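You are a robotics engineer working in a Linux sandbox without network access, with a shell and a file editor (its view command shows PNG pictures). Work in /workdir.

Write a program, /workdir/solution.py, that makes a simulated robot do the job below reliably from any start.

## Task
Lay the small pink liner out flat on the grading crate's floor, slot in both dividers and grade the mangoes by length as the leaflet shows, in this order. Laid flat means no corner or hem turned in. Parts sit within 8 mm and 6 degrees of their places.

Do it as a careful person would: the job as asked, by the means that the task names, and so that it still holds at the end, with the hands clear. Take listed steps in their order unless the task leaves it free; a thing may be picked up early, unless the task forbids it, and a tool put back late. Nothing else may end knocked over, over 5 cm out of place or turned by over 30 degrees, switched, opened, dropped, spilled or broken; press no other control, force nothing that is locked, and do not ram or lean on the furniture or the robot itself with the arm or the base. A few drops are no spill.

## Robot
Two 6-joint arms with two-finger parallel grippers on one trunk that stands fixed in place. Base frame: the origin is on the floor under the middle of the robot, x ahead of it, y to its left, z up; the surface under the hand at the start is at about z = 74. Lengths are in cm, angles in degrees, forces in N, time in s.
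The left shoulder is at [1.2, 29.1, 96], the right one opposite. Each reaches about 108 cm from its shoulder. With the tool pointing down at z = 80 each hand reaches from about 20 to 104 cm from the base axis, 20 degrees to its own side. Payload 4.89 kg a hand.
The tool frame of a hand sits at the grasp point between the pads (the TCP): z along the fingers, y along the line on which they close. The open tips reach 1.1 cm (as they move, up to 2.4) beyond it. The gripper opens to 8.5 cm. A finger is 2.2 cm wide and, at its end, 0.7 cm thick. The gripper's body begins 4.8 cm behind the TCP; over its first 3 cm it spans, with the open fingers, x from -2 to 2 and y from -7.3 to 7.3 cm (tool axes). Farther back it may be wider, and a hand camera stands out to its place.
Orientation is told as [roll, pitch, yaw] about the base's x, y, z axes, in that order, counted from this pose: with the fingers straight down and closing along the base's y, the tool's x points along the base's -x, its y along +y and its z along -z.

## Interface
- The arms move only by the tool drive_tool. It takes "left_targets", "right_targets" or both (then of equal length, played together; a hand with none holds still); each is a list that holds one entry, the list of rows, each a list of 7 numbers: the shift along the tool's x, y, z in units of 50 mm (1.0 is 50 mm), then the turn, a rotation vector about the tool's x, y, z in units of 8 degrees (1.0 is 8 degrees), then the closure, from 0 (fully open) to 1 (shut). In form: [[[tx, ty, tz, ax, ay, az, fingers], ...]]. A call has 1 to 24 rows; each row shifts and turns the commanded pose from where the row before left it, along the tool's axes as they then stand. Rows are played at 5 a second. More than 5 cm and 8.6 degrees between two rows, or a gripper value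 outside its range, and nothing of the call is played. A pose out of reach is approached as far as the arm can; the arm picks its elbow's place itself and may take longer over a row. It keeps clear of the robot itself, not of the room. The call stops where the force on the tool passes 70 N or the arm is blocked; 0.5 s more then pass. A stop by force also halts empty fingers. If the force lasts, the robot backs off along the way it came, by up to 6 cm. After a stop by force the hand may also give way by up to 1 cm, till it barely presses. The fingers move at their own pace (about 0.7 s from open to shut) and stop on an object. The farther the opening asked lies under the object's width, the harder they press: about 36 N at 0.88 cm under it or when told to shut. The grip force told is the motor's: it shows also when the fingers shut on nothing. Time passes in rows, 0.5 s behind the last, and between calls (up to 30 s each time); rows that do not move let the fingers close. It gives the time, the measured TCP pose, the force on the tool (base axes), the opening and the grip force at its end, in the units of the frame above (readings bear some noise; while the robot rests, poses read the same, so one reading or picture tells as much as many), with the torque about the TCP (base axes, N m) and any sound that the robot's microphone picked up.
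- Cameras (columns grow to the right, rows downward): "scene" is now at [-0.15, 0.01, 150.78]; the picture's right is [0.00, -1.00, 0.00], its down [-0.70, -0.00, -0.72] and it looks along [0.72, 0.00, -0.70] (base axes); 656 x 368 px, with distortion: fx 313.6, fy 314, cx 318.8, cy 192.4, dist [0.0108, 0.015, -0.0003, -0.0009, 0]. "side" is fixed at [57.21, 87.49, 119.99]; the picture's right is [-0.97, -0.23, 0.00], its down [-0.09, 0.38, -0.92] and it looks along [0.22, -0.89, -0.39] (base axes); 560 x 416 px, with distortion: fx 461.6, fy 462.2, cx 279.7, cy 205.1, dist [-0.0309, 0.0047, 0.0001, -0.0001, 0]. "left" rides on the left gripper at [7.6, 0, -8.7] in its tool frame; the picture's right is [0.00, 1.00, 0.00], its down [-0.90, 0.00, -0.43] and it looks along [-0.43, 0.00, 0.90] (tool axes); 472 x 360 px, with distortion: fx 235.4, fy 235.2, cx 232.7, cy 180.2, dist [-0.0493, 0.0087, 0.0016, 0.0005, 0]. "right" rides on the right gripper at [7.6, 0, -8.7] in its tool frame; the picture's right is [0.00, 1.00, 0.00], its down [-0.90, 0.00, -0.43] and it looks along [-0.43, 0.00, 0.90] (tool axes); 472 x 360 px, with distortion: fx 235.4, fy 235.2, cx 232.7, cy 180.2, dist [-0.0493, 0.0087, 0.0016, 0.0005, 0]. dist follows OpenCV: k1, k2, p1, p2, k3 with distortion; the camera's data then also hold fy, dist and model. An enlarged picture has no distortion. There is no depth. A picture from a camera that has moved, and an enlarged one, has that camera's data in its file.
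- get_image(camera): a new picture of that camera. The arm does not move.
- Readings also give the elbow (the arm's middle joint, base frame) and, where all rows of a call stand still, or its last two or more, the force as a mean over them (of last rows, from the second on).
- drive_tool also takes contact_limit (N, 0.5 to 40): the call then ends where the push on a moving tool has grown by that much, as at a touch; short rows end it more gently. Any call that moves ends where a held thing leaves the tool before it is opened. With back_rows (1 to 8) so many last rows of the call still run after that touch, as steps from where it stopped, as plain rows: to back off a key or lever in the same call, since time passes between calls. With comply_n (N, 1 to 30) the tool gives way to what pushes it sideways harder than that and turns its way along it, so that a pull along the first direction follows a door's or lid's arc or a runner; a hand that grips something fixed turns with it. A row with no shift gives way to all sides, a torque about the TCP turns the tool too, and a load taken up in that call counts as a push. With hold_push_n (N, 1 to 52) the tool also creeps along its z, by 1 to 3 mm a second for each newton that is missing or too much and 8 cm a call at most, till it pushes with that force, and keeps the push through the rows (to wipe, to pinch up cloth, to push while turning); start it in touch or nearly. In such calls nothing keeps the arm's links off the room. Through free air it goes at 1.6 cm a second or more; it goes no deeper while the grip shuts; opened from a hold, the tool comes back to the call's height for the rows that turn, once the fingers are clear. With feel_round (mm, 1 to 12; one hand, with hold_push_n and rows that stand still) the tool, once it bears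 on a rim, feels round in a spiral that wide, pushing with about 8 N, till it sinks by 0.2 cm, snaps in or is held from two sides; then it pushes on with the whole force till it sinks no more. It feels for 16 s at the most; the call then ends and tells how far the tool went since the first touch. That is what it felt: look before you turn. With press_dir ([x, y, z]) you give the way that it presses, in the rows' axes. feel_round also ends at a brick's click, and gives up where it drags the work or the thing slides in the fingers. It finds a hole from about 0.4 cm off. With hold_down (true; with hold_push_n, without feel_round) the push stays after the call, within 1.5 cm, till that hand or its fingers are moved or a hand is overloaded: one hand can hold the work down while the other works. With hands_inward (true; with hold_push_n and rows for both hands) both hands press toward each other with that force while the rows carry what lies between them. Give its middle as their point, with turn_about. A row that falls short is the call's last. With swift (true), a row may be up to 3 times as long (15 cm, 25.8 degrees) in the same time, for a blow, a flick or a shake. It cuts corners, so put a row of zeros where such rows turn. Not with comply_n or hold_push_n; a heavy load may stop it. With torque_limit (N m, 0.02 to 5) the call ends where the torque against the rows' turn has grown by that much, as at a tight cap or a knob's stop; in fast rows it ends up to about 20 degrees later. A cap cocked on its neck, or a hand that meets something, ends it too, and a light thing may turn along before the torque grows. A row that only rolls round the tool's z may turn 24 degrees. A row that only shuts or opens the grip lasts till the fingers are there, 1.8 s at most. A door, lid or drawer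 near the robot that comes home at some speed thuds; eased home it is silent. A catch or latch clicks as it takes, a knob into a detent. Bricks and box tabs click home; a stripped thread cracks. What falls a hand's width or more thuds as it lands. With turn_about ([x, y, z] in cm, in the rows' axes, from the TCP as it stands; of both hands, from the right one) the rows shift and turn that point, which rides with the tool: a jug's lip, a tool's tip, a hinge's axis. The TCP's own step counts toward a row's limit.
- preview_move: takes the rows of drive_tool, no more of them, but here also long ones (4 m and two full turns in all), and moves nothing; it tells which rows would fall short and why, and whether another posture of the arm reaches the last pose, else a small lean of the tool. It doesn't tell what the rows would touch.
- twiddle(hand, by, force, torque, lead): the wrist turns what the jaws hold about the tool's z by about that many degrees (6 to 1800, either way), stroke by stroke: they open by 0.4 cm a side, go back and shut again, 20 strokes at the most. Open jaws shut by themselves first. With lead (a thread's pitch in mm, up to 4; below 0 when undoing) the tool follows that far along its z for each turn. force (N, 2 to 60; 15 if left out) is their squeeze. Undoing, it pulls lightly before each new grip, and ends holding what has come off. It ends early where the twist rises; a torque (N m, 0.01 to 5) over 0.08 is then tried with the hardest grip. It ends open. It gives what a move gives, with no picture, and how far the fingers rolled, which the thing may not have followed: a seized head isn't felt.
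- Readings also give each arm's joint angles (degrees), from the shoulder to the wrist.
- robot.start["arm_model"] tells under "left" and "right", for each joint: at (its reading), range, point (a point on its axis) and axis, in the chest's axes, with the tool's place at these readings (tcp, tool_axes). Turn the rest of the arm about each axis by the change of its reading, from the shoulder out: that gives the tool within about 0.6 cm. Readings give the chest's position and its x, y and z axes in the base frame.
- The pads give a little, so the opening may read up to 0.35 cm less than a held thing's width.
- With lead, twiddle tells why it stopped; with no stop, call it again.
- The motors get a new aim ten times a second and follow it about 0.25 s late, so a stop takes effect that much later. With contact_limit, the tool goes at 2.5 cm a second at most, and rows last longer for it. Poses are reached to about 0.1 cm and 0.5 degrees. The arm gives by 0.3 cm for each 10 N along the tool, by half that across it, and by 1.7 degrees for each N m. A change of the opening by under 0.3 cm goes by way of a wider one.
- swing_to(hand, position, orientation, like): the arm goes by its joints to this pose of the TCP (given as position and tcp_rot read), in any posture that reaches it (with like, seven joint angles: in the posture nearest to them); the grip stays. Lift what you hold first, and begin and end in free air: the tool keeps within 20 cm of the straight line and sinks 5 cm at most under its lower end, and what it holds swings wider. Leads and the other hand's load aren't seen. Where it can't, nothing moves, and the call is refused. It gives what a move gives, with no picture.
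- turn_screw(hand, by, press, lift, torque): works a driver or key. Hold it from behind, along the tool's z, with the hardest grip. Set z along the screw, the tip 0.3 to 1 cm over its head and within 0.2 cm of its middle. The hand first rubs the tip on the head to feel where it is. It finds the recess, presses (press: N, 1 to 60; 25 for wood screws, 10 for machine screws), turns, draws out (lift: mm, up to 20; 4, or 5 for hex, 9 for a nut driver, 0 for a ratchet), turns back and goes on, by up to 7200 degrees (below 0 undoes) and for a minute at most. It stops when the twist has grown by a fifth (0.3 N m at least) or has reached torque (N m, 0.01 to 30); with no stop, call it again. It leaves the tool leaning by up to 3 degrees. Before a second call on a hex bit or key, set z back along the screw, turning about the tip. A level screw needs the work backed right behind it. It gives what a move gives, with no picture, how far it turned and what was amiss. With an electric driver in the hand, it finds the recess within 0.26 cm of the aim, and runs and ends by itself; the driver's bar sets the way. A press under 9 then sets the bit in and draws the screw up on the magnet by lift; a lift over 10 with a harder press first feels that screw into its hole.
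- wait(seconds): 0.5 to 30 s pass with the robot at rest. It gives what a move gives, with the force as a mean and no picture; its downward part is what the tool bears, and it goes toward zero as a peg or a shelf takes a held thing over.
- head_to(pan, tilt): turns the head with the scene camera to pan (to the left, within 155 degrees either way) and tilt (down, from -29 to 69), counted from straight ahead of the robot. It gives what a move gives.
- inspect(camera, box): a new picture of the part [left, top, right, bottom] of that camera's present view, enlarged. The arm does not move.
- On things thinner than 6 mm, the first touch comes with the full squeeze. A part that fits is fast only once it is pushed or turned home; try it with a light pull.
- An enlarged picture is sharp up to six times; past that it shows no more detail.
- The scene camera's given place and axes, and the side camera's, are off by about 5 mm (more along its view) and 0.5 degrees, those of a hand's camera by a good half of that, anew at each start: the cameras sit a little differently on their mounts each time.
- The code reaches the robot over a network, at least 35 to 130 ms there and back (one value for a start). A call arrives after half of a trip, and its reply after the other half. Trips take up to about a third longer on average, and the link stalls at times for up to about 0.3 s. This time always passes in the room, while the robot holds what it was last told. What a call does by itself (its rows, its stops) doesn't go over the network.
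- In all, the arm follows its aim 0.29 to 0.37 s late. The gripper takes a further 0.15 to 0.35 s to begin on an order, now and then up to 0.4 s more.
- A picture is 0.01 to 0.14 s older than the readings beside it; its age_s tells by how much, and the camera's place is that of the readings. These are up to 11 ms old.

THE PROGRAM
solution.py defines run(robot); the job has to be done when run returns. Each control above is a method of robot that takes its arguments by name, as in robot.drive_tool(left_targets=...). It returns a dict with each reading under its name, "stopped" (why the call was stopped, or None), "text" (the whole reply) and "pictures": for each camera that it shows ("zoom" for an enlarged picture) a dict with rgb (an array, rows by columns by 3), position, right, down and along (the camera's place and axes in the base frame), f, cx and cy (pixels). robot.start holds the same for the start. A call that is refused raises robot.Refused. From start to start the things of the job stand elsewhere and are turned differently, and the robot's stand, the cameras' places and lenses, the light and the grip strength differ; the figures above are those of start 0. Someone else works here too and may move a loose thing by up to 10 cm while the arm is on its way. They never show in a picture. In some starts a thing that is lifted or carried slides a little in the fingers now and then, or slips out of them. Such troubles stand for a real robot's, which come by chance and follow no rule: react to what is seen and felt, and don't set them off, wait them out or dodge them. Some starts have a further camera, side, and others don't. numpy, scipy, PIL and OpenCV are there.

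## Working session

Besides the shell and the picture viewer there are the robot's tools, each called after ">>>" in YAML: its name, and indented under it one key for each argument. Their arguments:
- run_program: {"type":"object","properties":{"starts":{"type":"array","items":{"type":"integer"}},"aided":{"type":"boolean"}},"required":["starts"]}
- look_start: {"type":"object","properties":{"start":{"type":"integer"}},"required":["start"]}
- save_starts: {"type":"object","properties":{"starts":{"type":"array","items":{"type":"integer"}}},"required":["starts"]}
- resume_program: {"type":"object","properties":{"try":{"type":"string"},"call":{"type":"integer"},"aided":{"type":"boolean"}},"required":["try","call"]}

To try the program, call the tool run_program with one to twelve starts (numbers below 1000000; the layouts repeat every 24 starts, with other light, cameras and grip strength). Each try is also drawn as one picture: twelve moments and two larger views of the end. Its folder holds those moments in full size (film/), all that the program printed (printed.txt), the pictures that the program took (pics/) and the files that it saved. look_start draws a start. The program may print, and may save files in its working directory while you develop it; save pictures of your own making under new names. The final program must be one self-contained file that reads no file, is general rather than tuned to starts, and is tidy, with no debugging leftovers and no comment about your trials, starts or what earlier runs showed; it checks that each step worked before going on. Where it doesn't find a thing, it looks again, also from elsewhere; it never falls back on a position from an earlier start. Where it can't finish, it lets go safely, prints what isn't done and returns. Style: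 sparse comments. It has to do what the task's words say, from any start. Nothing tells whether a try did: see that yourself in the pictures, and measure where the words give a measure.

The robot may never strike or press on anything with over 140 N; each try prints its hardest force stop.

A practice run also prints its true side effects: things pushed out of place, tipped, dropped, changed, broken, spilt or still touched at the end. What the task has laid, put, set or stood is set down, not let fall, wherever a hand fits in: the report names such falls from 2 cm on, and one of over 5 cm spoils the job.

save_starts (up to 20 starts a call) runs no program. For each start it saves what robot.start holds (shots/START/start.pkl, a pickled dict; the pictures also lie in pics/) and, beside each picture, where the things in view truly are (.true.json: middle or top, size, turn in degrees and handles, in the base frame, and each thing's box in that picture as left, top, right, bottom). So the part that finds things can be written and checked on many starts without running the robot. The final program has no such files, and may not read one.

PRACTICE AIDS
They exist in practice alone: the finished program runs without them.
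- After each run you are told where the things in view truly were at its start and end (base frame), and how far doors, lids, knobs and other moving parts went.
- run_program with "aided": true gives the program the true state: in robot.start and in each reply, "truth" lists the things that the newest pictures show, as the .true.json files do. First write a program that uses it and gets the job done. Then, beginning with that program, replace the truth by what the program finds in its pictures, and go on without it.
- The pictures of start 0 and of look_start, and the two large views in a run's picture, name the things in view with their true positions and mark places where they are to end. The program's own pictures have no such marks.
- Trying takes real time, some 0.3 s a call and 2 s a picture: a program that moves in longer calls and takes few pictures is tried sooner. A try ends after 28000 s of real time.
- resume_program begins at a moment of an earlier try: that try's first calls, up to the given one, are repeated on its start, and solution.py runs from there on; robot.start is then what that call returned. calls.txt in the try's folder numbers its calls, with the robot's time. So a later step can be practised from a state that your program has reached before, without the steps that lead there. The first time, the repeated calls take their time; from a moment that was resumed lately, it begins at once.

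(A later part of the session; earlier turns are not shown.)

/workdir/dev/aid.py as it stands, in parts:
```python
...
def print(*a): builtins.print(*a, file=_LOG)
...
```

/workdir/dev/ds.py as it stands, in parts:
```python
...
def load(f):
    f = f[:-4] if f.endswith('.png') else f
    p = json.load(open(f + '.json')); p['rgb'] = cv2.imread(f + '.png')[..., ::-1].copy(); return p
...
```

```bash
cd /workdir; cat dev/q2.py
```

```text
# ---------------------------------------------------------------- pictures

def ramp(values, low, high):
    return np.clip((values - low) / (high - low), 0, 1)


def colour_maps(rgb):
    """How much each pixel looks like each kind of thing, from 0 to 1."""
    light = rgb.max(-1) + 6
    r, g, b = np.moveaxis(rgb, -1, 0) / light
    skin = ramp(g - r, 0.03, 0.22) * ramp(g - b, -0.05, 0.08)
    net = ramp(g - b, 0.25, 0.48) * ramp(g - r, -0.2, -0.08) * (1 - skin)
    orange = ramp(r - g, 0.32, 0.5) * ramp(g - b, -0.05, 0.15)
    return {'crate': ramp(g - b, 0.3, 0.55) * ramp(g - r, 0.25, 0.1),
            'yellow': ramp(g - b, 0.35, 0.6) * ramp(g - r, 0.0, -0.1),
            'liner': ramp(r - g, 0.18, 0.45) * ramp(b, 0.15, 0.35) * ramp(b - g, -0.4, -0.2),
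            'divider': ramp(r - g, 0.22, 0.45) * ramp(g - b, -0.05, 0.15),
            'orange': orange,
            'window': 1 - orange,
            'net': cv2.morphologyEx(net, cv2.MORPH_CLOSE, np.ones((3, 3))),
            'skin': skin,
            'warm': ramp(r - b, 0.15, 0.35),
            'wood': ramp(r - b, 0.15, 0.3) * ramp(g - b, 0.5, 0.35) * ramp(light / np.percentile(light, 95), 0.4, 0.55),
            'hole': -np.log(np.maximum(2 * rgb[..., 1] - rgb[..., 2], 20))}


class View:
    """An undistorted picture and the pose of its camera."""

    def __init__(self, picture, mount=np.eye(4)):
        self.lens = np.array([[picture['f'], 0, picture['cx']],
                              [0, picture.get('fy', picture['f']), picture['cy']], [0, 0, 1]], float)
        self.given = frame(picture['position'], np.transpose([picture[k] for k in ('right', 'down', 'along')]))
        self.pose = self.given @ mount
        rgb = cv2.undistort(np.ascontiguousarray(picture['rgb']), self.lens,
                            np.array(picture.get('dist', [0] * 5), float))
        self.maps = colour_maps(cv2.GaussianBlur(rgb.astype(np.float32), (0, 0), 0.6))
        self.maps['seen'] = np.pad(np.ones_like(self.maps['hole'][3:-3, 3:-3]), 3)

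    @property
    def eye(self):
        return self.pose[:3, 3]

    def project(self, points):
        ahead = local(self.pose, points) @ self.lens.T
        return (ahead[..., :2] / np.maximum(ahead[..., 2:], 0.5)).astype(np.float32)

    def sample(self, name, points):
        pixels = self.project(points)
        return cv2.remap(self.maps[name], pixels.reshape(len(pixels), -1, 2), None,
                         cv2.INTER_LINEAR).reshape(pixels.shape[:-1])

    def hide(self, points):
        hull = cv2.convexHull(self.project(points).round().astype(np.int32))
        cv2.fillConvexPoly(self.maps['seen'], hull, 0)
        cv2.polylines(self.maps['seen'], [hull], True, 0, 7)

    def hide_hand(self, pose, opening):
        finger = finger_outline(opening)
        linkage = np.vstack([finger[5:], (1.9, opening / 2 + 0.3, finger[4, 2]), (1.9, 0.8, -8)])
        pad = np.vstack([finger[:5], (1.1, opening / 2, finger[4, 2]), (1.1, *finger[5, 1:])])
        palm = np.array([(1.9, 0, -5.5), (1.9, 3, -5.5), (1.9, 3, -8), (1.9, 0, -8)])
        for side, part in product((-1, 1), (pad, linkage, palm)):
            self.hide(place(pose, np.vstack([part * (k, side, 1) for k in (-1, 1)])))

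    def outline(self, points, count):
        """Spots along the silhouette of a convex thing, and the outward direction at each."""
        ring = points[cv2.convexHull(self.project(points), returnPoints=False)[:, 0]]
        sides = np.roll(ring, -1, 0) - ring
        normals = np.cross(sides, unit(ring - self.eye))
        lengths = np.linalg.norm(normals, axis=1)
        shares = np.sqrt(lengths * lengths.mean())
        marks = np.interp((np.arange(count) + 0.5) / count, np.r_[0, np.cumsum(shares)] / shares.sum(),
                          np.arange(len(ring) + 1))
        index = marks.astype(int)
        return ring[index] + (marks - index)[:, None] * sides[index], unit(normals[index])

    def edges(self, name, spots, outward, reach):
        """Offset of the edge at each spot, how clear the edge is, and whether the spot is in sight."""
        offsets = np.linspace(-1.5, 1.5, 37) * reach
        points = spots[:, None] + offsets[:, None] * outward[:, None]
        profile, seen = self.sample(name, points), self.sample('seen', points) > 0.99
        width = int(np.clip(0.35 / (offsets[1] - offsets[0]), 2, 6))
        kernel = np.r_[np.ones(width), 0, -np.ones(width)][None] / width
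        drop = (cv2.filter2D(profile, -1, kernel) * cv2.erode(seen.astype(np.uint8), np.ones(kernel.shape)))[:, 6:-6]
        best = (drop * (1 - 0.4 * (offsets[6:-6] / reach) ** 2)).argmax(1)
        near = np.abs(np.arange(25) - best[:, None]) <= 2
        strength = drop[np.arange(len(spots)), best]
        weights = near * np.maximum(drop - 0.7 * strength[:, None], 1e-6)
        return weights @ offsets[6:-6] / weights.sum(1), strength, seen[:, 12:-12].all(1)


@dataclass
class Fit:
    pose: np.ndarray
    support: float
    in_sight: float


def fit(view, shape, pose, reach=1.5, free=(0, 1, 5)):
    """Move a shape, in the free ones of its six degrees of freedom, onto the edges that a view shows.

    A shape is a list of convex parts: (colour map, points, number of spots on the outline).
    """
    for span in np.geomspace(reach, 0.45, 6):
        found = []
        for name, points, count in shape:
            spots, outward = view.outline(place(pose, points), count)
            found.append((spots, outward, *view.edges(name, spots, outward, span)))
        spots, outward, offsets, strength, seen = map(np.concatenate, zip(*found))
        normals = outward @ pose[:3, :3]
        slopes = np.c_[normals, np.cross(local(pose, spots), normals) / 10][:, free]
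        step, trust = np.zeros(6), ramp(strength, 0.15, 0.5)
        for scale in span * np.array([1.0, 0.6, 0.4, 0.4]):
            weighted = slopes.T * trust / (1 + ((offsets - slopes @ step[free,]) / scale) ** 2) ** 2
            step[free,] = np.linalg.solve(weighted @ slopes + 0.1 * np.eye(len(free)), weighted @ offsets)
        pose = pose @ frame(step[:3], Rotation.from_rotvec(step[3:] / 10).as_matrix())
    pixel = np.linalg.norm(spots - view.eye, axis=1) / view.lens[0, 0]
    votes = trust * np.exp(-((offsets - slopes @ step[free,]) / (0.1 + pixel)) ** 2)
    return Fit(pose, votes[seen].sum() / max(seen.sum(), len(seen) / 3), seen.mean())


def best_fit(view, shape, guesses, **options):
    return max((fit(view, shape, guess, **options) for guess in guesses), key=lambda found: found.support)


def rounded_ring(half_x, half_y, radius, z):
    angles = np.radians(np.add.outer((0, 90, 180, 270), np.linspace(0.1, 89.9, 6)).ravel())
    ring = np.c_[np.cos(angles), np.sin(angles)]
    return np.c_[radius * ring + np.sign(ring) * (half_x - radius, half_y - radius), np.full(len(ring), z)]


HOLE_PITCH = np.array([3.497, 2.072, 0.0])
CRATE_RINGS = ((20.24, 14.52, 4.45, RIM - 0.2), (20.2, 14.5, 4.4, RIM - 1.8), (18.6, 12.9, 3.1, TABLE))
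CRATE_SHAPE = [('crate', np.vstack([rounded_ring(*ring) for ring in CRATE_RINGS]), 120)]
LINER_SHAPE = [('liner', box(*LINER), 100)]
DIVIDER_SHAPE = [('divider', box(*DIVIDER), 80)]
DIVIDER_FACE = [('orange', box(*DIVIDER), 80)]
DIVIDER_WINDOWS = [('window', box(0.75, 0.01, 4.1) + (1.79 * k, 0, -0.55), 6) for k in range(-5, 6)]

# Rough templates: colour maps, height, length, width and how many finds to keep.
CRATE_PATCH = (('yellow',), RIM - 2, 40, 29, 2)
LINED_CRATE_PATCH = (('yellow', 'liner'), RIM - 2, 40, 29, 2)
LINER_PATCH = (('liner',), TABLE, *LINER, 2)
HOLDER_PATCH = (('divider',), IN_HOLDER, 22, 6, 8)
MANGO_PATCH = (('net', 'skin'), FLOOR + 2, 10.5, 4.5, 13)

# Rings along a mango: x, y, z and radius, as fractions of its size.
MANGO_RINGS = (('net', 48, ((-0.402, -0.063, 0.121, 0.182), (-0.321, -0.032, 0.043, 0.371),
                            (-0.147, 0.011, 0.005, 0.472), (0.122, 0.011, 0.09, 0.497),
                            (0.287, -0.026, 0.121, 0.481), (0.363, -0.034, 0.107, 0.426))),
               ('skin', 10, ((-0.469, -0.133, -0.02, 0.065), (-0.416, -0.073, 0.01, 0.19))),
               ('skin', 16, ((0.357, -0.03, 0.303, 0.256), (0.419, -0.068, 0.109, 0.253), (0.476, -0.097, 0.159, 0.049))))


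def mango_shape(grade, side):
    """The net, tip and stem end of a mango that lies on this side (1 or -1)."""
    angles = np.linspace(0, 2 * np.pi, 16, endpoint=False)
    size, shape = (grade.length, side * grade.width, grade.height), []
    for name, count, rings in MANGO_RINGS:
        x, y, z, radius = np.transpose(rings)[..., None]
        x = x + 0.06 * (side < 0) * (np.abs(np.abs(x) - 0.385) < 0.033)
        across, up = radius * np.cos(angles), radius * np.sin(angles)
        points = np.stack([x + 0.035 * across - (0.152 * x + 0.013) * up, y + across, z + up], -1)
        shape.append((name, points.reshape(-1, 3) * size @ turned('y', grade.nod).T, count))
    return shape


def patches(view, names, z, length, width, limit):
    """Poses, best first, where a rectangle at that height stands out in the named colours."""
    x, y = np.meshgrid(np.arange(40, 135, 0.5), np.arange(-90, 80, 0.5))
    points = np.stack([x, y, np.full_like(x, z)], -1)
    plan = sum(view.sample(name, points) for name in names) * view.sample('seen', points)
    u, v = np.meshgrid(*[np.arange(-int(length * 1.3 + 6), int(length * 1.3 + 6) + 1) / 2] * 2)
    yaws, scores = np.arange(0, 180, 5 if length > 15 else 15), []
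    for cos, sin in zip(np.cos(np.radians(yaws)), np.sin(np.radians(yaws))):
        gap = rounded_distance(u * cos + v * sin, v * cos - u * sin, length / 2, width / 2, 0)
        inside, around = ramp(gap, 0.25, -0.25), ramp(np.abs(gap - 1.7), 1.0, 0.5)
        scores.append(cv2.filter2D(plan, -1, inside / inside.sum() - around / around.sum(),
                                   borderType=cv2.BORDER_CONSTANT))
    best, found = np.max(scores, 0), []
    while len(found) < limit and best.max() > 0.25:
        peak = np.unravel_index(best.argmax(), best.shape)
        found.append(level(x[peak], y[peak], z, yaws[np.argmax([score[peak] for score in scores])]))
        along, across, _ = np.moveaxis(np.abs(local(found[-1], points)), -1, 0)
        best[(along < 0.7 * length) & (across < 0.5 * width + 2)] = 0
    return found


def on_table(view, pose, length, width):
    """Whether bare wood shows around a rectangle."""
    corners = box(length + 6, width + 6)[[0, 2, 6, 4]]
    ring = place(pose, np.linspace(corners, np.roll(corners, 1, 0), 12))
    seen = view.sample('seen', ring)
    return (view.sample('wood', ring) * seen).sum() > 0.38 * max(seen.sum(), 16)


# ---------------------------------------------------------------- recognising

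def floor_holes(view, crate):
    """The holes in the crate's floor that a view shows, and the pixels at their middles."""
    cells = np.array(list(product(range(-5, 6), range(-5, 6), [0])))
    inner = np.abs(cells).max(1) < 5
    grid = cells * HOLE_PITCH + (FLOOR + 0.1) * UP
    cross = grid[:, None] + np.array([(0, 0, 0), (0, 0.5, 0), (0, -0.5, 0), (0.5, 0, 0), (-0.5, 0, 0)]) * HOLE_PITCH

    def match(pose):
        points = place(pose, cross)
        contrast = view.sample('hole', points) @ (1, -0.25, -0.25, -0.25, -0.25)
        return ((np.clip(contrast, 0, 0.3) - 0.1) * view.sample('seen', points).min(1)) @ (2 * inner - 1)

    shifts = product(np.linspace(-1.2, 1.2, 7), np.linspace(-1.0, 1.0, 9), range(-2, 3))
    crate = max((crate @ level(x, y, 0, yaw) for x, y, yaw in shifts), key=match)
    patch = np.array(list(product(np.linspace(-1.5, 1.5, 25), np.linspace(-0.9, 0.9, 19), [0])))
    middles = holes = grid[inner]
    for _ in range(3):
        points = place(crate, middles[:, None] + patch)
        values = view.sample('hole', points)
        low, high = np.percentile(values, (25, 92), axis=1, keepdims=True)
        weights = ramp((values - low) / (high - low + 1e-3), 0.3, 0.7) + 1e-6
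        middles = middles + weights @ patch / weights.sum(1, keepdims=True)
    good = (view.sample('seen', points).min(1) > 0.99) & ((high - low)[:, 0] > 0.12)
    if good.any():
        good &= np.linalg.norm(middles - holes - np.median((middles - holes)[good], axis=0), axis=1) < 0.6
    return holes[good], view.project(place(crate, middles[good]))


def calibrate(views, crate):
    """Crate pose and each hand camera's error of mounting, from (hand, view) pairs over the empty crate."""
    found = [floor_holes(view, crate) for _, view in views]
    if sum(len(holes) < 15 for holes, _ in found) > 1:
        return None

    def unpack(values):
        mounts = {hand: frame(v[:3], Rotation.from_rotvec(v[3:], degrees=True).as_matrix())
                  for hand, v in zip(SHOULDER, values[3:].reshape(2, 6))}
        return crate @ level(values[0], values[1], 0, values[2]), mounts

    def errors(values):
        pose, mounts = unpack(values)
        parts = [values[3:] / 0.35]
        for (hand, view), (holes, pixels) in zip(views, found):
            ahead = local(view.given @ mounts[hand], place(pose, holes)) @ view.lens.T
            parts.append(0.25 * np.arcsinh((ahead[:, :2] / ahead[:, 2:] - pixels).ravel() / 0.3))
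        return np.concatenate(parts)

    result = least_squares(errors, np.zeros(15))
    return unpack(result.x) if np.percentile(np.abs(result.fun), 90) < 0.55 else None


def rib_contrast(view, crate):
    """How much the walls vary where the slots' ribs stand if the crate points this way."""
    points = place(crate, [[(slot + x, y, 82.3) for x in np.linspace(-1, 1, 11)]
                           for slot, y in product(SLOTS, (-11.6, 11.6))])
    seen = view.sample('seen', points).min(1) > 0.99
    return view.sample('hole', points).std(1) @ seen / max(seen.sum(), 1)


def see_crate(view, guess):
    guesses = [at_height(pose, 0) @ level(x, y) for pose in patches(view, *LINED_CRATE_PATCH)
               for x, y in product((-4, 0, 4), repeat=2)]
    found = best_fit(view, CRATE_SHAPE, [guess] + guesses, reach=2.5)
    return facing(found.pose, yaw_of(guess)) if found.support > 0.4 and found.in_sight > 0.45 else None


def see_flat_liner(view, guess):
    """The liner's pose, if its whole outline lies open at the height of the guess."""
    guesses = [guess] + patches(view, ('liner',), guess[2, 3], *LINER, 1)
    found = best_fit(view, LINER_SHAPE, guesses, reach=2.5)
    corners = box(LINER[0] - 2, LINER[1] - 2)[[0, 2, 6, 4]]
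    hems = place(found.pose, np.linspace(corners, np.roll(corners, 1, 0), 30))
    bare = (view.sample('liner', hems) < 0.25) & (view.sample('seen', hems) > 0.99)
    if found.support > 0.45 and found.in_sight > 0.7 and bare.sum() < 3:
        return facing(found.pose, yaw_of(guess))
    return None


def see_table_edge(view, sheet):
    """A pose on the table's near edge, in front of the sheet and pointing into the table."""
    x, y = np.meshgrid(sheet[0, 3] + np.arange(-36, 0, 0.1), np.linspace(-18, 18, 73))
    points = np.stack([x, y + sheet[1, 3], np.full_like(x, TABLE)], -1)
    seen = cv2.erode(view.sample('seen', points), np.ones((1, 15))) > 0.99
    wood = view.sample('warm', points) * (cv2.dilate(view.sample('liner', points), np.ones((3, 9))) < 0.6)
    rise = cv2.filter2D(wood, -1, np.r_[-np.ones(6), 0, np.ones(6)][None] / 6) * seen
    clear = rise.max(1) > 0.4
    xs, ys = x[0, rise.argmax(1)][clear], y[clear, 0]
    near = np.abs(xs - np.median(xs)) < 1 if clear.any() else clear
    if near.sum() < 12:
        return None
    slope, offset = np.polyfit(ys[near], xs[near], 1)
    return level(offset, sheet[1, 3], TABLE, -np.degrees(np.arctan(slope)))


def see_spare_dividers(view, scene):
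    fits = [fit(view, DIVIDER_SHAPE, at_height(pose, IN_HOLDER), 1.2)
            for pose in patches(view, ('divider',), IN_HOLDER + 3.4, 22, 1.0, 6) if not scene.in_crate(pose)]
    found = []
    for one in sorted(fits, key=lambda one: -one.support):
        if one.support > 0.35 and all(abs(local(pose, one.pose[:3, 3])[1]) > 2 for pose in found):
            found.append(one.pose)
    return found


def slot_filled(view, slot):
    """Whether an orange top edge crosses the liner along this slot."""
    points = [[(x, y, DIVIDER[2] / 2) for y in np.linspace(-3.5, 3.5, 71)] for x in np.linspace(-5, 5, 21)]
    bluish = view.sample('hole', place(slot, points))
    beside = np.minimum(np.percentile(bluish[:, :30], 80, axis=1), np.percentile(bluish[:, 41:], 80, axis=1))
    return np.median(beside - bluish[:, 30:41].min(1)) > 0.3


def plain_to_see(view, mango, scene):
    """Whether a view looks steeply and with nothing in between at all of a mango."""
    grade = mango.grade
    top = place(mango.pose, list(product(np.linspace(-0.5, 0.5, 7) * (grade.length - 1.5),
                                         (1 - grade.width / 2, grade.width / 2 - 1), [0])))
    rays = top + np.linspace(0, 14, 29)[:, None, None] * unit(view.eye - top)
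    return (unit(view.eye - mango.pose[:3, 3])[2] > 0.83 and view.sample('seen', top).min() > 0.99
            and Scene(scene.crate, scene.slotted).distance(rays).min() > -0.45)


def see_mangoes(view, scene, bay):
    """The mangoes that a view shows plainly in a bay or on the table, each with the grade that suits its outline."""
    found = []
    berths = [scene.berth(bay, row) for row in ROWS] if bay else []
    for patch in patches(view, *MANGO_PATCH) + [mango.pose for mango in scene.mangoes] + berths:
        if (unit(view.eye - patch[:3, 3])[2] < 0.8 or scene.bay_of(patch) is not bay
                or any(apart(other.pose, patch) < 2.5 for other in found)):
            continue
        ground = FLOOR if bay else TABLE
        fits = {(grade, side): best_fit(view, mango_shape(grade, side),
                                        [at_height(patch, ground + grade.middle) @ level(yaw=turn) for turn in (0, 180)],
                                        reach=2.0) for grade, side in product(GRADES, (1, -1))}
        (grade, side), best = max(fits.items(), key=lambda item: item[1].support)
        mango = Mango(grade, best.pose, side)
        expected = any(agree(known.pose, mango.pose, 1.5, 15) for known in scene.of(grade))
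        if (best.support > (0.36 if expected else 0.46) and plain_to_see(view, mango, scene)
                and all(apart(other.pose, mango.pose) > 3.5 for other in found)):
            found.append(mango)
    return found


class Eyes:
    """The cameras, and the arms as far as they carry them about."""

    def __init__(self, robot, arms):
        self.robot, self.arms, self.mounts = robot, arms, {}

    def view(self, camera):
        view = View(self.robot.get_image(camera=camera)['pictures'][camera], self.mounts.get(camera, np.eye(4)))
        if camera in SHOULDER:
            view.hide_hand(self.arms.pose(camera), self.arms.width(camera))
        return view

    def view_from(self, hand, pose):
        if pose is not None:
            self.arms.travel(hand, pose, FULL_OPENING)
        return self.view(hand)

    def look(self, hand, target, distance, yaws=(0,)):
        self.arms.make_room(hand)
        return self.view_from(hand, view_pose(hand, target, distance, yaws, homeward(hand, target)))

    def look_sideways(self, hand, target, distance, slant):
        """Look from the hand's own side at what the other hand holds."""
        back = unit(np.array([-slant, np.sign(SHOULDER[hand][1]), 0]))
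        yaw = np.degrees(np.arctan2(-back[1], -back[0]))
        return self.view_from(hand, view_pose(hand, target, distance, (yaw, yaw + 180), back, 50))

    def overviews(self):
        for hand in SHOULDER:
            self.arms.rest(hand)
        self.robot.head_to(pan=0, tilt=45)
        yield self.view('scene')
        for hand, y in (('right', -40), ('right', -5), ('left', 30)):
            yield self.look(hand, np.array([85, y, TABLE]), 48)

    def sightings(self, template, crate=None):
        """Rough poses of what is like the template and not in the crate, from one overview after another."""
        for view in self.overviews():
            if crate is not None:
                view.hide(place(crate, CRATE_SHAPE[0][1]))
            yield from (pose for pose in patches(view, *template) if on_table(view, pose, *template[2:4]))
```

```bash
cd /workdir; head -c 1500 runs/069_start211/calls.txt; echo; python3 - <<'E'
import pickle
L=pickle.load(open('runs/069_start211/log.pkl','rb'))
for t in L[-1]['truth']:
    if 'mango' in t['name']: print(t)
E
cat dev/mk9.sh; ls dev
```

```text
1 3.5 s drive_tool
2 4.6 s drive_tool
3 6.3 s drive_tool
4 7.4 s head_to
5 7.5 s get_image
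6 11.2 s drive_tool
7 11.2 s get_image
8 13.1 s drive_tool
9 13.1 s get_image
10 16.9 s drive_tool
11 17.0 s get_image
12 22.5 s drive_tool
13 22.5 s get_image
14 26.0 s drive_tool
15 30.5 s drive_tool
16 31.6 s drive_tool
17 31.6 s get_image
18 35.2 s drive_tool
19 35.2 s get_image
20 39.8 s drive_tool
21 40.9 s head_to
22 40.9 s get_image
23 43.6 s drive_tool
24 43.7 s get_image
25 45.5 s drive_tool
26 45.6 s get_image
27 50.3 s drive_tool
28 54.0 s drive_tool
29 55.3 s drive_tool
30 57.8 s drive_tool
31 57.8 s get_image
32 62.0 s drive_tool
33 64.1 s drive_tool
34 65.6 s drive_tool
35 68.9 s drive_tool
36 74.2 s drive_tool
37 77.7 s drive_tool
38 77.7 s get_image
39 81.4 s drive_tool
40 86.9 s drive_tool
41 88.6 s drive_tool
42 94.1 s drive_tool
43 98.0 s drive_tool
44 103.2 s drive_tool
45 107.1 s drive_tool
46 108.2 s drive_tool
47 111.7 s drive_tool
48 111.7 s get_image
49 114.4 s drive_tool
50 114.4 s get_image
51 119.2 s drive_tool
52 121.5 s drive_tool
53 122.8 s drive_tool
54 125.6 s drive_tool
55 125.7 s get_image
56 127.5 s drive_tool
57 127.5 s get_image
58 131.3 s drive_tool
59 132.4 s head_to
60 132.4 s get_image
61 135.8 s drive_tool
62 135.8 s get_image
63 137.7 s drive_tool
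64 137.8 s get_image
65 140.1 s drive_tool
66 142.8 s drive_tool
67 144.5 s drive_tool
68 147.0 s drive_tool
69 150.7 s drive_tool
70 153.9 s drive_tool
71 154.0 s get_image
72 155.4 s drive_tool
73
{'name': 'long netted mango', 'centre': [78.7, -1.9, 77.3], 'size': [12.2, 5.8, 5.3], 'yaw': -88.0, 'tilt': 19, 'foot_top_z': [73.7, 81.0]}
{'name': 'long netted mango', 'centre': [71.3, -2.3, 77.3], 'size': [12.2, 5.8, 5.3], 'yaw': -91.0, 'tilt': 17, 'foot_top_z': [73.7, 80.9]}
{'name': 'long netted mango', 'centre': [86.3, -1.8, 77.3], 'size': [12.2, 5.8, 5.3], 'yaw': -86.0, 'tilt': 21, 'foot_top_z': [73.5, 81.1]}
{'name': 'medium netted mango', 'centre': [71.4, -15.0, 77.1], 'size': [10.2, 5.3, 4.9], 'yaw': -89.0, 'tilt': 6, 'foot_top_z': [74.1, 80.1]}
{'name': 'medium netted mango', 'centre': [86.3, -15.0, 77.1], 'size': [10.2, 5.3, 4.9], 'yaw': -87.0, 'tilt': 20, 'foot_top_z': [73.7, 80.5]}
{'name': 'medium netted mango', 'centre': [78.9, -15.2, 77.1], 'size': [10.2, 5.3, 4.9], 'yaw': -90.0, 'tilt': 6, 'foot_top_z': [74.1, 80.1]}
{'name': 'short netted mango', 'centre': [79.1, -26.0, 76.9], 'size': [8.3, 4.8, 4.5], 'yaw': -90.0, 'tilt': 14, 'foot_top_z': [74.1, 79.8]}
{'name': 'short netted mango', 'centre': [87.0, -26.0, 76.9], 'size': [8.3, 4.8, 4.5], 'yaw': -90.0, 'tilt': 14, 'foot_top_z': [74.0, 79.8]}
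{'name': 'short netted mango', 'centre': [71.7, -26.0, 76.9], 'size': [8.3, 4.8, 4.5], 'yaw': -89.0, 'tilt': 17, 'foot_top_z': [74.0, 79.9]}
#!/bin/bash
cd /workdir; (cat dev/q1.py; echo "NN = $1"; echo "SEARCH = ${3:-0}"; echo "VARS = $2"; cat dev/x9.py) > solution.py; python3 -m py_compile solution.py
aid.py
ba.py
base.py
build.sh
cal0_right.npy
dbg.py
dry.py
ds.py
e1.py
e2.py
e3.py
ed.py
exp.py
g.py
g2.py
g3.py
g4.py
jumps.py
lg.py
m.png
m2.png
mg.pkl
mk9.sh
mont.py
mounts.pkl
p1.py
p2a.py
p2b.py
p3.py
pr.sh
q1.py
q2.py
q3.py
roll.pkl
score.py
shape.npy
sheet0.png
sheet1.png
sum.py
t_all.py
t_all2.py
t_bay.py
t_c.py
t_c2.py
t_cal.py
t_crate.py
t_div.py
t_dv.py
t_err.py
t_film.py
t_flip.py
t_grasp.py
t_grasp2.py
t_grasp3.py
t_grasp4.py
t_h.py
t_held.py
t_lin.py
t_lin2.py
t_look.py
t_m.py
t_mango.py
t_mango2.py
t_q.py
t_rel.py
t_roll0.py
t_roll1.py
t_roll2.py
t_sc.py
t_shape.py
t_shape2.py
t_shape3.py
t_tilt.py
t_x.py
tilt.pkl
tr.py
util.py
vt.py
which.py
x1.py
x10.py
x11.py
x2.py
x3.py
x4.py
x5.py
x6.py
x7.py
x8.py
x9.py
```

```bash
cd /workdir; cat dev/x9.py; cat > dev/t_w.py <<'E'
import re,glob,sys,numpy as np
rows=[]
for f in sorted(glob.glob('runs/069_*/log.txt')):
    st=f.split('start')[1].split('/')[0]; last=None; seen=[]
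    for l in open(f):
        if 'see_mangoes' in l:
            seen=(re.findall(r'(lon|med|sho)(~?)([<(][^>)]*[>)]) e\[\S+ \S+ \S+ .*?t(\d+)\]',l)+seen)[:30]
        m=re.search(r'CARRY (\w+) \((\S+) (\S+) (\S+) (\S+)\) -> .* (right|left) \S+ \[(.*?)\]',l)
        if m:
            g,x,y,z,yaw,h,gr=m.groups(); p,r,fl=[float(v) for v in gr.split()]
            inc=float(z)>{'long':77,'medium':76.8,'short':76.5}[g]
            side=tilt=None
            for n,s,pos,t in seen:
                if n==g[:3] and not inc and pos[0]=='(':
                    a,b=map(float,pos[1:-1].split())
                    if abs(a-float(x))<1.5 and abs(b-float(y))<1.5: side,tilt=(-1 if s else 1),int(t); break
            last=(st,g,inc,p,r,abs(fl)>90,side,tilt,h)
        m=re.search(r"grip_softly \((\w+), 'w (\S+) of (\S+)', (\S+)\)",l)
        if m: rows.append(last+(float(m.group(2))-float(m.group(3)),float(m.group(4))))
for g in ('long','medium','short'):
    print(g)
    for r in sorted([r for r in rows if r[1]==g],key=lambda r:(r[2],r[4])): print('  ',r[0],'IN ' if r[2] else 'tab','p%4.0f r%4.0f'%r[3:5],'flip' if r[5] else '    ',r[6],r[7],r[8][0],'res %.2f F %.1f  depth %.2f'%(r[9],r[10],r[9]+r[10]*0.036))
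E
python3 dev/t_w.py
```

```text
VARIANTS = VARS
def run(robot):
    a = Arms(robot); h = 'right'
    truth = robot.get_image(camera='scene')['truth']
    T = sorted([t for t in truth if 'mango' in t['name']], key=lambda t: t['name'])
    C = [t for t in truth if 'floor' in t['name']][0]
    sc = Scene(level(*C['top'][:2], 0, C['yaw']))
    sc.mangoes = [Mango([g_ for g_ in GRADES if t['name'].startswith(g_.name)][0], level(*t['centre'], t['yaw'])) for t in T]
    a.rest('left')
    a.grip(h, 0); f0 = a.squeeze(h); a.grip('left', 0); print('SHUT', f0, a.squeeze('left')); a.grip('left', 8.5)
    W0 = dict(long=5.68, medium=5.25, short=4.86)
    def rows(orders, **kw):
        t = a.state['time_s']
        rr = [[0, 0, 0, 0, 0, 0, 1 - o / 8.54] if not isinstance(o, tuple) else [0, 0, o[1] / 5, 0, o[2] / 8, 0, 1 - o[0] / 8.54] for o in orders]
        a.state = r = robot.drive_tool(right_targets=[rr], **kw); a.asked[h] = (1 - rr[-1][6]) * 8.54
        return '[%.1f%s]%.2f/%.0f' % (r['time_s'] - t, '!' if r['stopped'] else '', a.width(h), a.squeeze(h))
    for k, m in enumerate(sc.mangoes):
        gr = m.grade; W = W0[gr.name]
        pl = MangoPlanner(sc, m); hop = best_hop(h, pl.grasps, pl.costs, pl.gaps(h, m.pose), m.pose, m.pose)
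        P = m.pose @ hop.grasp
        if not a.travel(h, shifted(P, 8 * way_out(P)), gr.width + 0.9): print('no'); continue
        a.move(h, P, step=1)
        name, f = VARIANTS[(k + k // 3) % len(VARIANTS)]
        out = []
        if SEARCH:
            o = W + 0.05
            while o > W - 0.7:
                out.append('%.2f' % o + rows([o]))
                f_ = a.squeeze(h); rows([gr.width + 0.5])
                if f_ > SEARCH: break
                o -= 0.1
            W = o; out.append('||')
        for i in range(NN):
            s = f(rows, W)
            a.state = robot.wait(seconds=0.5)
            if a.squeeze(h) < 0.7 or abs(a.width(h) - float(s.split(']')[-1].split('/')[0])) > 0.05: s += '>%.2f/%.0f' % (a.width(h), a.squeeze(h))
            out.append(s)
            dead = a.squeeze(h) < 0.7
            rows([gr.width + (0.9 if i % 2 else 0.5)])
            if dead: break
        print(gr.name, name, *out)
        a.back_out(h)
long
   136 tab p -12 r -24 flip 1 6 r res 0.27 F 12.4  depth 0.72
   215 tab p   0 r -24 flip 1 6 r res 0.25 F 13.7  depth 0.74
   220 tab p -12 r -24 flip 1 6 r res 0.26 F 16.2  depth 0.84
   221 tab p -12 r -24 flip 1 6 r res 0.35 F 12.9  depth 0.81
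   215 tab p   6 r -16      1 6 r res 0.28 F 16.0  depth 0.86
   219 tab p   0 r -16      1 6 r res 0.21 F 11.7  depth 0.63
   215 tab p   0 r  -8 flip 1 17 r res 0.30 F 12.9  depth 0.76
   219 tab p -18 r   0 flip 1 6 r res 0.28 F 12.7  depth 0.74
   136 tab p  12 r   4      1 6 r res 0.23 F 13.5  depth 0.72
   142 tab p   0 r   4      1 17 r res 0.32 F 16.2  depth 0.90
   204 tab p   0 r   4      1 16 r res 0.30 F 19.0  depth 0.98
   211 tab p   0 r   4      1 6 r res 0.25 F 14.1  depth 0.76
   213 tab p   0 r   4      1 6 r res 0.46 F 11.0  depth 0.86
   219 tab p   0 r   4      1 16 r res 0.23 F 13.1  depth 0.70
   220 tab p   0 r   4      1 6 r res 0.27 F 11.0  depth 0.67
   221 tab p   0 r   4      1 6 r res 0.36 F 13.9  depth 0.86
   221 tab p  18 r   4      1 16 r res 0.38 F 14.6  depth 0.91
   223 tab p   0 r   4      1 17 r res 0.40 F 10.6  depth 0.78
   215 tab p   0 r   8      1 17 r res 0.27 F 13.5  depth 0.76
   219 tab p -12 r   8      1 6 r res 0.24 F 13.7  depth 0.73
   220 tab p   6 r   8      1 6 r res 0.27 F 11.6  depth 0.69
   222 tab p   0 r   8      1 6 r res 0.46 F 12.6  depth 0.91
   142 tab p   0 r  16 flip 1 6 r res 0.28 F 15.4  depth 0.83
   142 tab p   0 r  16      1 6 r res 0.26 F 15.2  depth 0.81
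   204 tab p   0 r  16 flip 1 6 r res 0.19 F 13.3  depth 0.67
   211 tab p   0 r  16 flip 1 6 r res 0.28 F 13.2  depth 0.76
   213 tab p  -6 r  16 flip 1 6 r res 0.50 F 10.5  depth 0.88
   215 tab p   0 r  16      1 6 r res 0.18 F 12.5  depth 0.63
   221 tab p   0 r  16      1 6 r res 0.37 F 14.1  depth 0.88
   222 tab p -12 r  16 flip 1 6 r res 0.48 F 15.1  depth 1.02
   223 tab p   0 r  16 flip 1 6 r res 0.45 F 13.3  depth 0.93
   136 tab p  -6 r  20 flip 1 6 r res 0.24 F 12.1  depth 0.68
   204 tab p  -6 r  20      1 6 r res 0.31 F 17.1  depth 0.93
   213 tab p   6 r  20      1 6 r res 0.51 F 10.8  depth 0.90
   223 tab p   6 r  20      1 6 r res 0.35 F 13.7  depth 0.84
   142 tab p   0 r  24      1 6 r res 0.26 F 12.9  depth 0.72
   204 tab p   0 r  24      1 6 r res 0.20 F 8.4  depth 0.50
   211 tab p   0 r  24      1 6 r res 0.20 F 12.9  depth 0.66
   213 tab p   0 r  24      1 6 r res 0.47 F 12.0  depth 0.90
   222 tab p   0 r  24      1 6 r res 0.39 F 11.8  depth 0.81
   223 tab p   0 r  24      1 6 r res 0.34 F 12.2  depth 0.78
   136 IN  p -12 r -24 flip None None r res 0.37 F 15.5  depth 0.93
   211 IN  p   0 r -24 flip None None r res 0.22 F 11.5  depth 0.63
   219 IN  p   0 r -24 flip None None r res 0.34 F 17.2  depth 0.96
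   219 IN  p   0 r -24 flip None None r res 0.33 F 15.6  depth 0.89
   219 IN  p   0 r -24      None None l res 0.25 F 13.6  depth 0.74
   219 IN  p   0 r -24      None None l res 0.21 F 12.2  depth 0.65
   223 IN  p   0 r -24 flip None None r res 0.42 F 11.7  depth 0.84
   220 IN  p   0 r -16      None None l res 0.16 F 12.8  depth 0.62
   221 IN  p   0 r -16      None None l res 0.45 F 14.1  depth 0.96
   211 IN  p  -6 r  -8 flip None None r res 0.23 F 13.2  depth 0.71
   219 IN  p   0 r  -8      None None r res 0.24 F 13.0  depth 0.71
   220 IN  p  -6 r  -4      None None l res 0.29 F 14.8  depth 0.82
   211 IN  p   0 r   4 flip None None r res 0.29 F 17.7  depth 0.93
   215 IN  p -12 r   4 flip None None r res 0.29 F 12.8  depth 0.75
   220 IN  p   0 r  24      None None l res 0.29 F 16.5  depth 0.88
   221 IN  p   0 r  24      None None l res 0.40 F 14.6  depth 0.93
medium
   142 tab p   0 r -16      1 6 r res 0.36 F 17.2  depth 0.98
   213 tab p   0 r -16      1 6 r res 0.54 F 11.3  depth 0.95
   215 tab p   0 r -16      1 6 r res 0.24 F 9.4  depth 0.58
   219 tab p   0 r -16      1 6 r res 0.29 F 15.1  depth 0.83
   221 tab p   0 r -16      1 6 r res 0.39 F 15.8  depth 0.96
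   136 tab p   6 r  -4 flip 1 6 r res 0.32 F 15.2  depth 0.87
   142 tab p   0 r  -4 flip 1 6 r res 0.19 F 8.3  depth 0.49
   213 tab p -12 r  -4      1 6 r res 0.42 F 9.7  depth 0.77
   213 tab p   0 r  -4 flip 1 6 r res 0.42 F 10.8  depth 0.81
   215 tab p   0 r  -4 flip 1 6 r res 0.22 F 12.7  depth 0.68
   219 tab p   0 r  -4 flip 1 6 r res 0.27 F 13.4  depth 0.75
   204 tab p  -6 r   0      1 6 r res 0.26 F 12.8  depth 0.72
   211 tab p  -6 r   0      1 6 r res 0.23 F 16.4  depth 0.82
   219 tab p -18 r   0      1 6 r res 0.20 F 10.5  depth 0.58
   220 tab p -18 r   0      1 6 r res 0.16 F 9.4  depth 0.50
   221 tab p -18 r   0      1 6 r res 0.33 F 11.6  depth 0.75
   221 tab p   0 r   0 flip 1 6 r res 0.34 F 10.2  depth 0.71
   222 tab p -18 r   0      1 6 r res 0.38 F 10.7  depth 0.77
   223 tab p -18 r   0      1 6 r res 0.37 F 12.1  depth 0.81
   220 tab p   0 r   4      1 6 r res 0.19 F 8.8  depth 0.51
   222 tab p   0 r   4      1 6 r res 0.37 F 12.1  depth 0.81
   223 tab p   0 r   4      1 6 r res 0.40 F 10.8  depth 0.79
   220 tab p   0 r   8      1 6 r res 0.33 F 12.2  depth 0.77
   136 tab p   0 r  16 flip 1 6 r res 0.31 F 15.5  depth 0.87
   142 tab p   0 r  16 flip 1 6 r res 0.17 F 9.8  depth 0.52
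   204 tab p   0 r  16 flip 1 6 r res 0.25 F 13.1  depth 0.72
   211 tab p   0 r  16 flip 1 6 r res 0.27 F 12.4  depth 0.72
   219 tab p -12 r  16 flip 1 6 r res 0.30 F 13.6  depth 0.79
   220 tab p   0 r  16 flip 1 6 r res 0.28 F 12.1  depth 0.72
   222 tab p   0 r  16 flip 1 6 r res 0.44 F 14.8  depth 0.97
   223 tab p   0 r  16 flip 1 6 r res 0.52 F 13.7  depth 1.01
   213 tab p   0 r  20 flip 1 6 r res 0.50 F 11.6  depth 0.92
   215 tab p   0 r  20 flip 1 6 r res 0.24 F 12.5  depth 0.69
   221 tab p -12 r  20 flip 1 6 r res 0.42 F 14.9  depth 0.96
   223 tab p   0 r  20      1 6 r res 0.40 F 12.9  depth 0.86
   136 tab p   0 r  24      1 6 r res 0.18 F 12.9  depth 0.64
   142 tab p  -6 r  24      1 6 r res 0.23 F 9.4  depth 0.57
   204 tab p   0 r  24      1 6 r res 0.26 F 13.5  depth 0.75
   211 tab p   0 r  24      1 6 r res 0.24 F 14.4  depth 0.76
   213 tab p   0 r  24      1 6 r res 0.52 F 12.5  depth 0.97
   215 tab p  -6 r  24      1 6 r res 0.32 F 17.8  depth 0.96
   219 tab p   0 r  24      1 6 r res 0.21 F 12.6  depth 0.66
   221 tab p   0 r  24      1 6 r res 0.35 F 14.2  depth 0.86
   222 tab p   0 r  24      1 6 r res 0.48 F 12.0  depth 0.91
   136 IN  p   0 r -24 flip None None r res 0.21 F 13.8  depth 0.71
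   211 IN  p   0 r -24 flip None None r res 0.30 F 16.8  depth 0.90
   215 IN  p   0 r -24 flip None None r res 0.36 F 17.4  depth 0.99
   220 IN  p   0 r -24 flip None None r res 0.27 F 13.8  depth 0.77
   142 IN  p   6 r   4 flip None None r res 0.24 F 9.2  depth 0.57
   204 IN  p   0 r   4 flip None None r res 0.32 F 16.5  depth 0.91
short
   222 tab p  24 r -24 flip 1 16 r res 0.39 F 11.8  depth 0.81
   136 tab p   0 r -16 flip 1 16 r res 0.19 F 11.3  depth 0.60
   142 tab p   0 r -16 flip 1 16 r res 0.27 F 12.6  depth 0.72
   204 tab p   0 r -16 flip 1 16 r res 0.27 F 13.6  depth 0.76
   211 tab p   0 r -16 flip 1 16 r res -0.12 F 14.9  depth 0.42
   213 tab p   0 r -16 flip 1 16 r res 0.34 F 8.1  depth 0.63
   215 tab p   0 r -16 flip 1 16 r res 0.24 F 11.9  depth 0.67
   219 tab p   0 r -16 flip 1 16 r res 0.27 F 14.7  depth 0.80
   220 tab p   0 r -16 flip 1 16 r res 0.17 F 11.0  depth 0.57
   221 tab p   0 r -16 flip 1 16 r res 0.28 F 10.8  depth 0.67
   222 tab p   0 r -16 flip 1 16 r res 0.32 F 9.8  depth 0.67
   223 tab p   0 r -16 flip 1 16 r res 0.32 F 11.6  depth 0.74
   215 tab p  12 r  -4 flip 1 16 r res 0.26 F 11.2  depth 0.66
   136 tab p   0 r   0 flip 1 16 r res 0.26 F 13.1  depth 0.73
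   142 tab p  -6 r   0      1 16 r res 0.26 F 13.2  depth 0.74
   204 tab p  -6 r   0      1 16 r res 0.27 F 12.6  depth 0.72
   211 tab p -18 r   0      1 16 r res 0.27 F 12.5  depth 0.72
   211 tab p   0 r   0      1 16 r res 0.24 F 14.7  depth 0.77
   213 tab p   0 r   0      1 16 r res 0.46 F 11.4  depth 0.87
   220 tab p -18 r   0      1 16 r res 0.35 F 15.5  depth 0.91
   220 tab p   0 r   0      1 16 r res 0.30 F 15.3  depth 0.85
   221 tab p -42 r   0      1 16 r res 0.46 F 15.1  depth 1.00
   221 tab p   0 r   0      1 16 r res 0.40 F 14.5  depth 0.92
   222 tab p   0 r   0 flip 1 16 r res 0.48 F 12.7  depth 0.94
   223 tab p -12 r   0      1 16 r res 0.43 F 13.2  depth 0.91
   136 tab p -18 r   4      1 16 r res 0.27 F 13.1  depth 0.74
   219 tab p  -6 r   4      1 16 r res 0.34 F 15.9  depth 0.91
   136 tab p   0 r  20 flip 1 16 r res 0.23 F 8.8  depth 0.55
   142 tab p   0 r  20 flip 1 16 r res 0.17 F 11.1  depth 0.57
   204 tab p   0 r  20 flip 1 16 r res 0.20 F 11.0  depth 0.60
   211 tab p   0 r  20 flip 1 16 r res 0.18 F 8.3  depth 0.48
   213 tab p   0 r  20 flip 1 16 r res 0.26 F 6.4  depth 0.49
   215 tab p   0 r  20 flip 1 16 r res 0.23 F 9.5  depth 0.57
   219 tab p   0 r  20 flip 1 16 r res 0.24 F 8.8  depth 0.56
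   220 tab p   0 r  20 flip 1 16 r res 0.22 F 8.2  depth 0.52
   221 tab p   0 r  20 flip 1 16 r res 0.27 F 7.4  depth 0.54
   222 tab p   0 r  20 flip 1 16 r res 0.26 F 7.5  depth 0.53
   223 tab p   0 r  20 flip 1 16 r res 0.30 F 7.8  depth 0.58
   211 IN  p   0 r -20 flip None None r res 0.04 F 4.4  depth 0.20
   220 IN  p   0 r -20 flip None None r res 0.22 F 11.6  depth 0.64
   211 IN  p   0 r -16 flip None None r res 0.08 F 6.5  depth 0.31
   221 IN  p   0 r   0 flip None None r res 0.42 F 14.8  depth 0.95
   142 IN  p   0 r  20 flip None None r res 0.21 F 8.5  depth 0.52
```

```bash
cd /workdir; for n in $(ls runs | cut -c1-3 | sort -u | awk '$1>=47 && $1<=68'); do d=$(ls -d runs/${n}_* | head -1); echo "== $n $(ls -d runs/${n}_* | sed 's/.*start//' | tr '\n' ' ') events: $(cat runs/${n}_*/printed.txt | grep -o '!' | wc -l)"; grep -A3 "^VARS" $d/solution.py | grep -v "^VARIANTS\|^def run\|^$" | cut -c1-520; done
```

```text
== 047 204  events: 0
== 048 200  events: 0
== 049 200 207  events: 0
== 050 200  events: 0
== 051 200  events: 0
== 052 201  events: 0
== 053 211  events: 0
== 054 200 204 207 211  events: 0
== 055 204  events: 0
== 056 204  events: 0
== 057 204  events: 0
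== 058 204  events: 4
VARS = [('d.64', lambda r, W: r([W-.64]*2)), ('d.75', lambda r, W: r([W-.75]*2)), ('d.55', lambda r, W: r([W-.55]*2))]
== 059 204  events: 0
== 060 204  events: 0
== 061 204  events: 3
VARS = [('ramp', lambda r, W: r(list(np.linspace(W+.4, W-.64, 11)))), ('two', lambda r, W: r([W+.05]) and r([W-.64])), ('wide', lambda r, W: r([W+1.8]) and r([W-.64]))]
== 062 204  events: 0
== 063 204  events: 13
VARS = [('light', lambda r, o: r([o])), ('touch+.35', lambda r, o: r([o]) + r([o-.35])), ('touch+.45m', lambda r, o: r([o]) + r([(o-.45, 0, 1.5), (o-.45, 0, -1.5)]))]
== 064 204  events: 8
VARS = [('r.32', lambda r, W: r([W+.32, W, W-.32, W-.64])), ('r.1m', lambda r, W: r([(W+.36-.1*i, 0, 1.2*(-1)**i) for i in range(10)] + [(W-.64, 0, 0.0)])), ('r.4', lambda r, W: r([W+.16, W-.24, W-.64]))]
== 065 204  events: 0
VARS = [('m%.2f' % s, lambda r, W, s=s, n=n: r([(W-.64+s*(n-1-i), 0, 1.2*(-1)**i) for i in range(n)])) for s, n in ((0.1, 12), (0.065, 16), (0.15, 8))]
== 066 204  events: 0
VARS = [('m.1 d%.2f' % d, lambda r, W, d=d, n=n: r([(W-d+0.1*(n-1-i), 0, 1.2*(-1)**i) for i in range(n)])) for d, n in ((0.95, 14), (0.75, 12), (0.85, 14))]
== 067 124 136 140 142 205 211  events: 0
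VARS = [('m.1 d%.2f' % d, lambda r, W, d=d, n=n: r([(W-d+0.1*(n-1-i), 0, 1.2*(-1)**i) for i in range(n)])) for d, n in ((0.64, 12), (0.73, 12), (0.82, 14))]
== 068 204  events: 0
```

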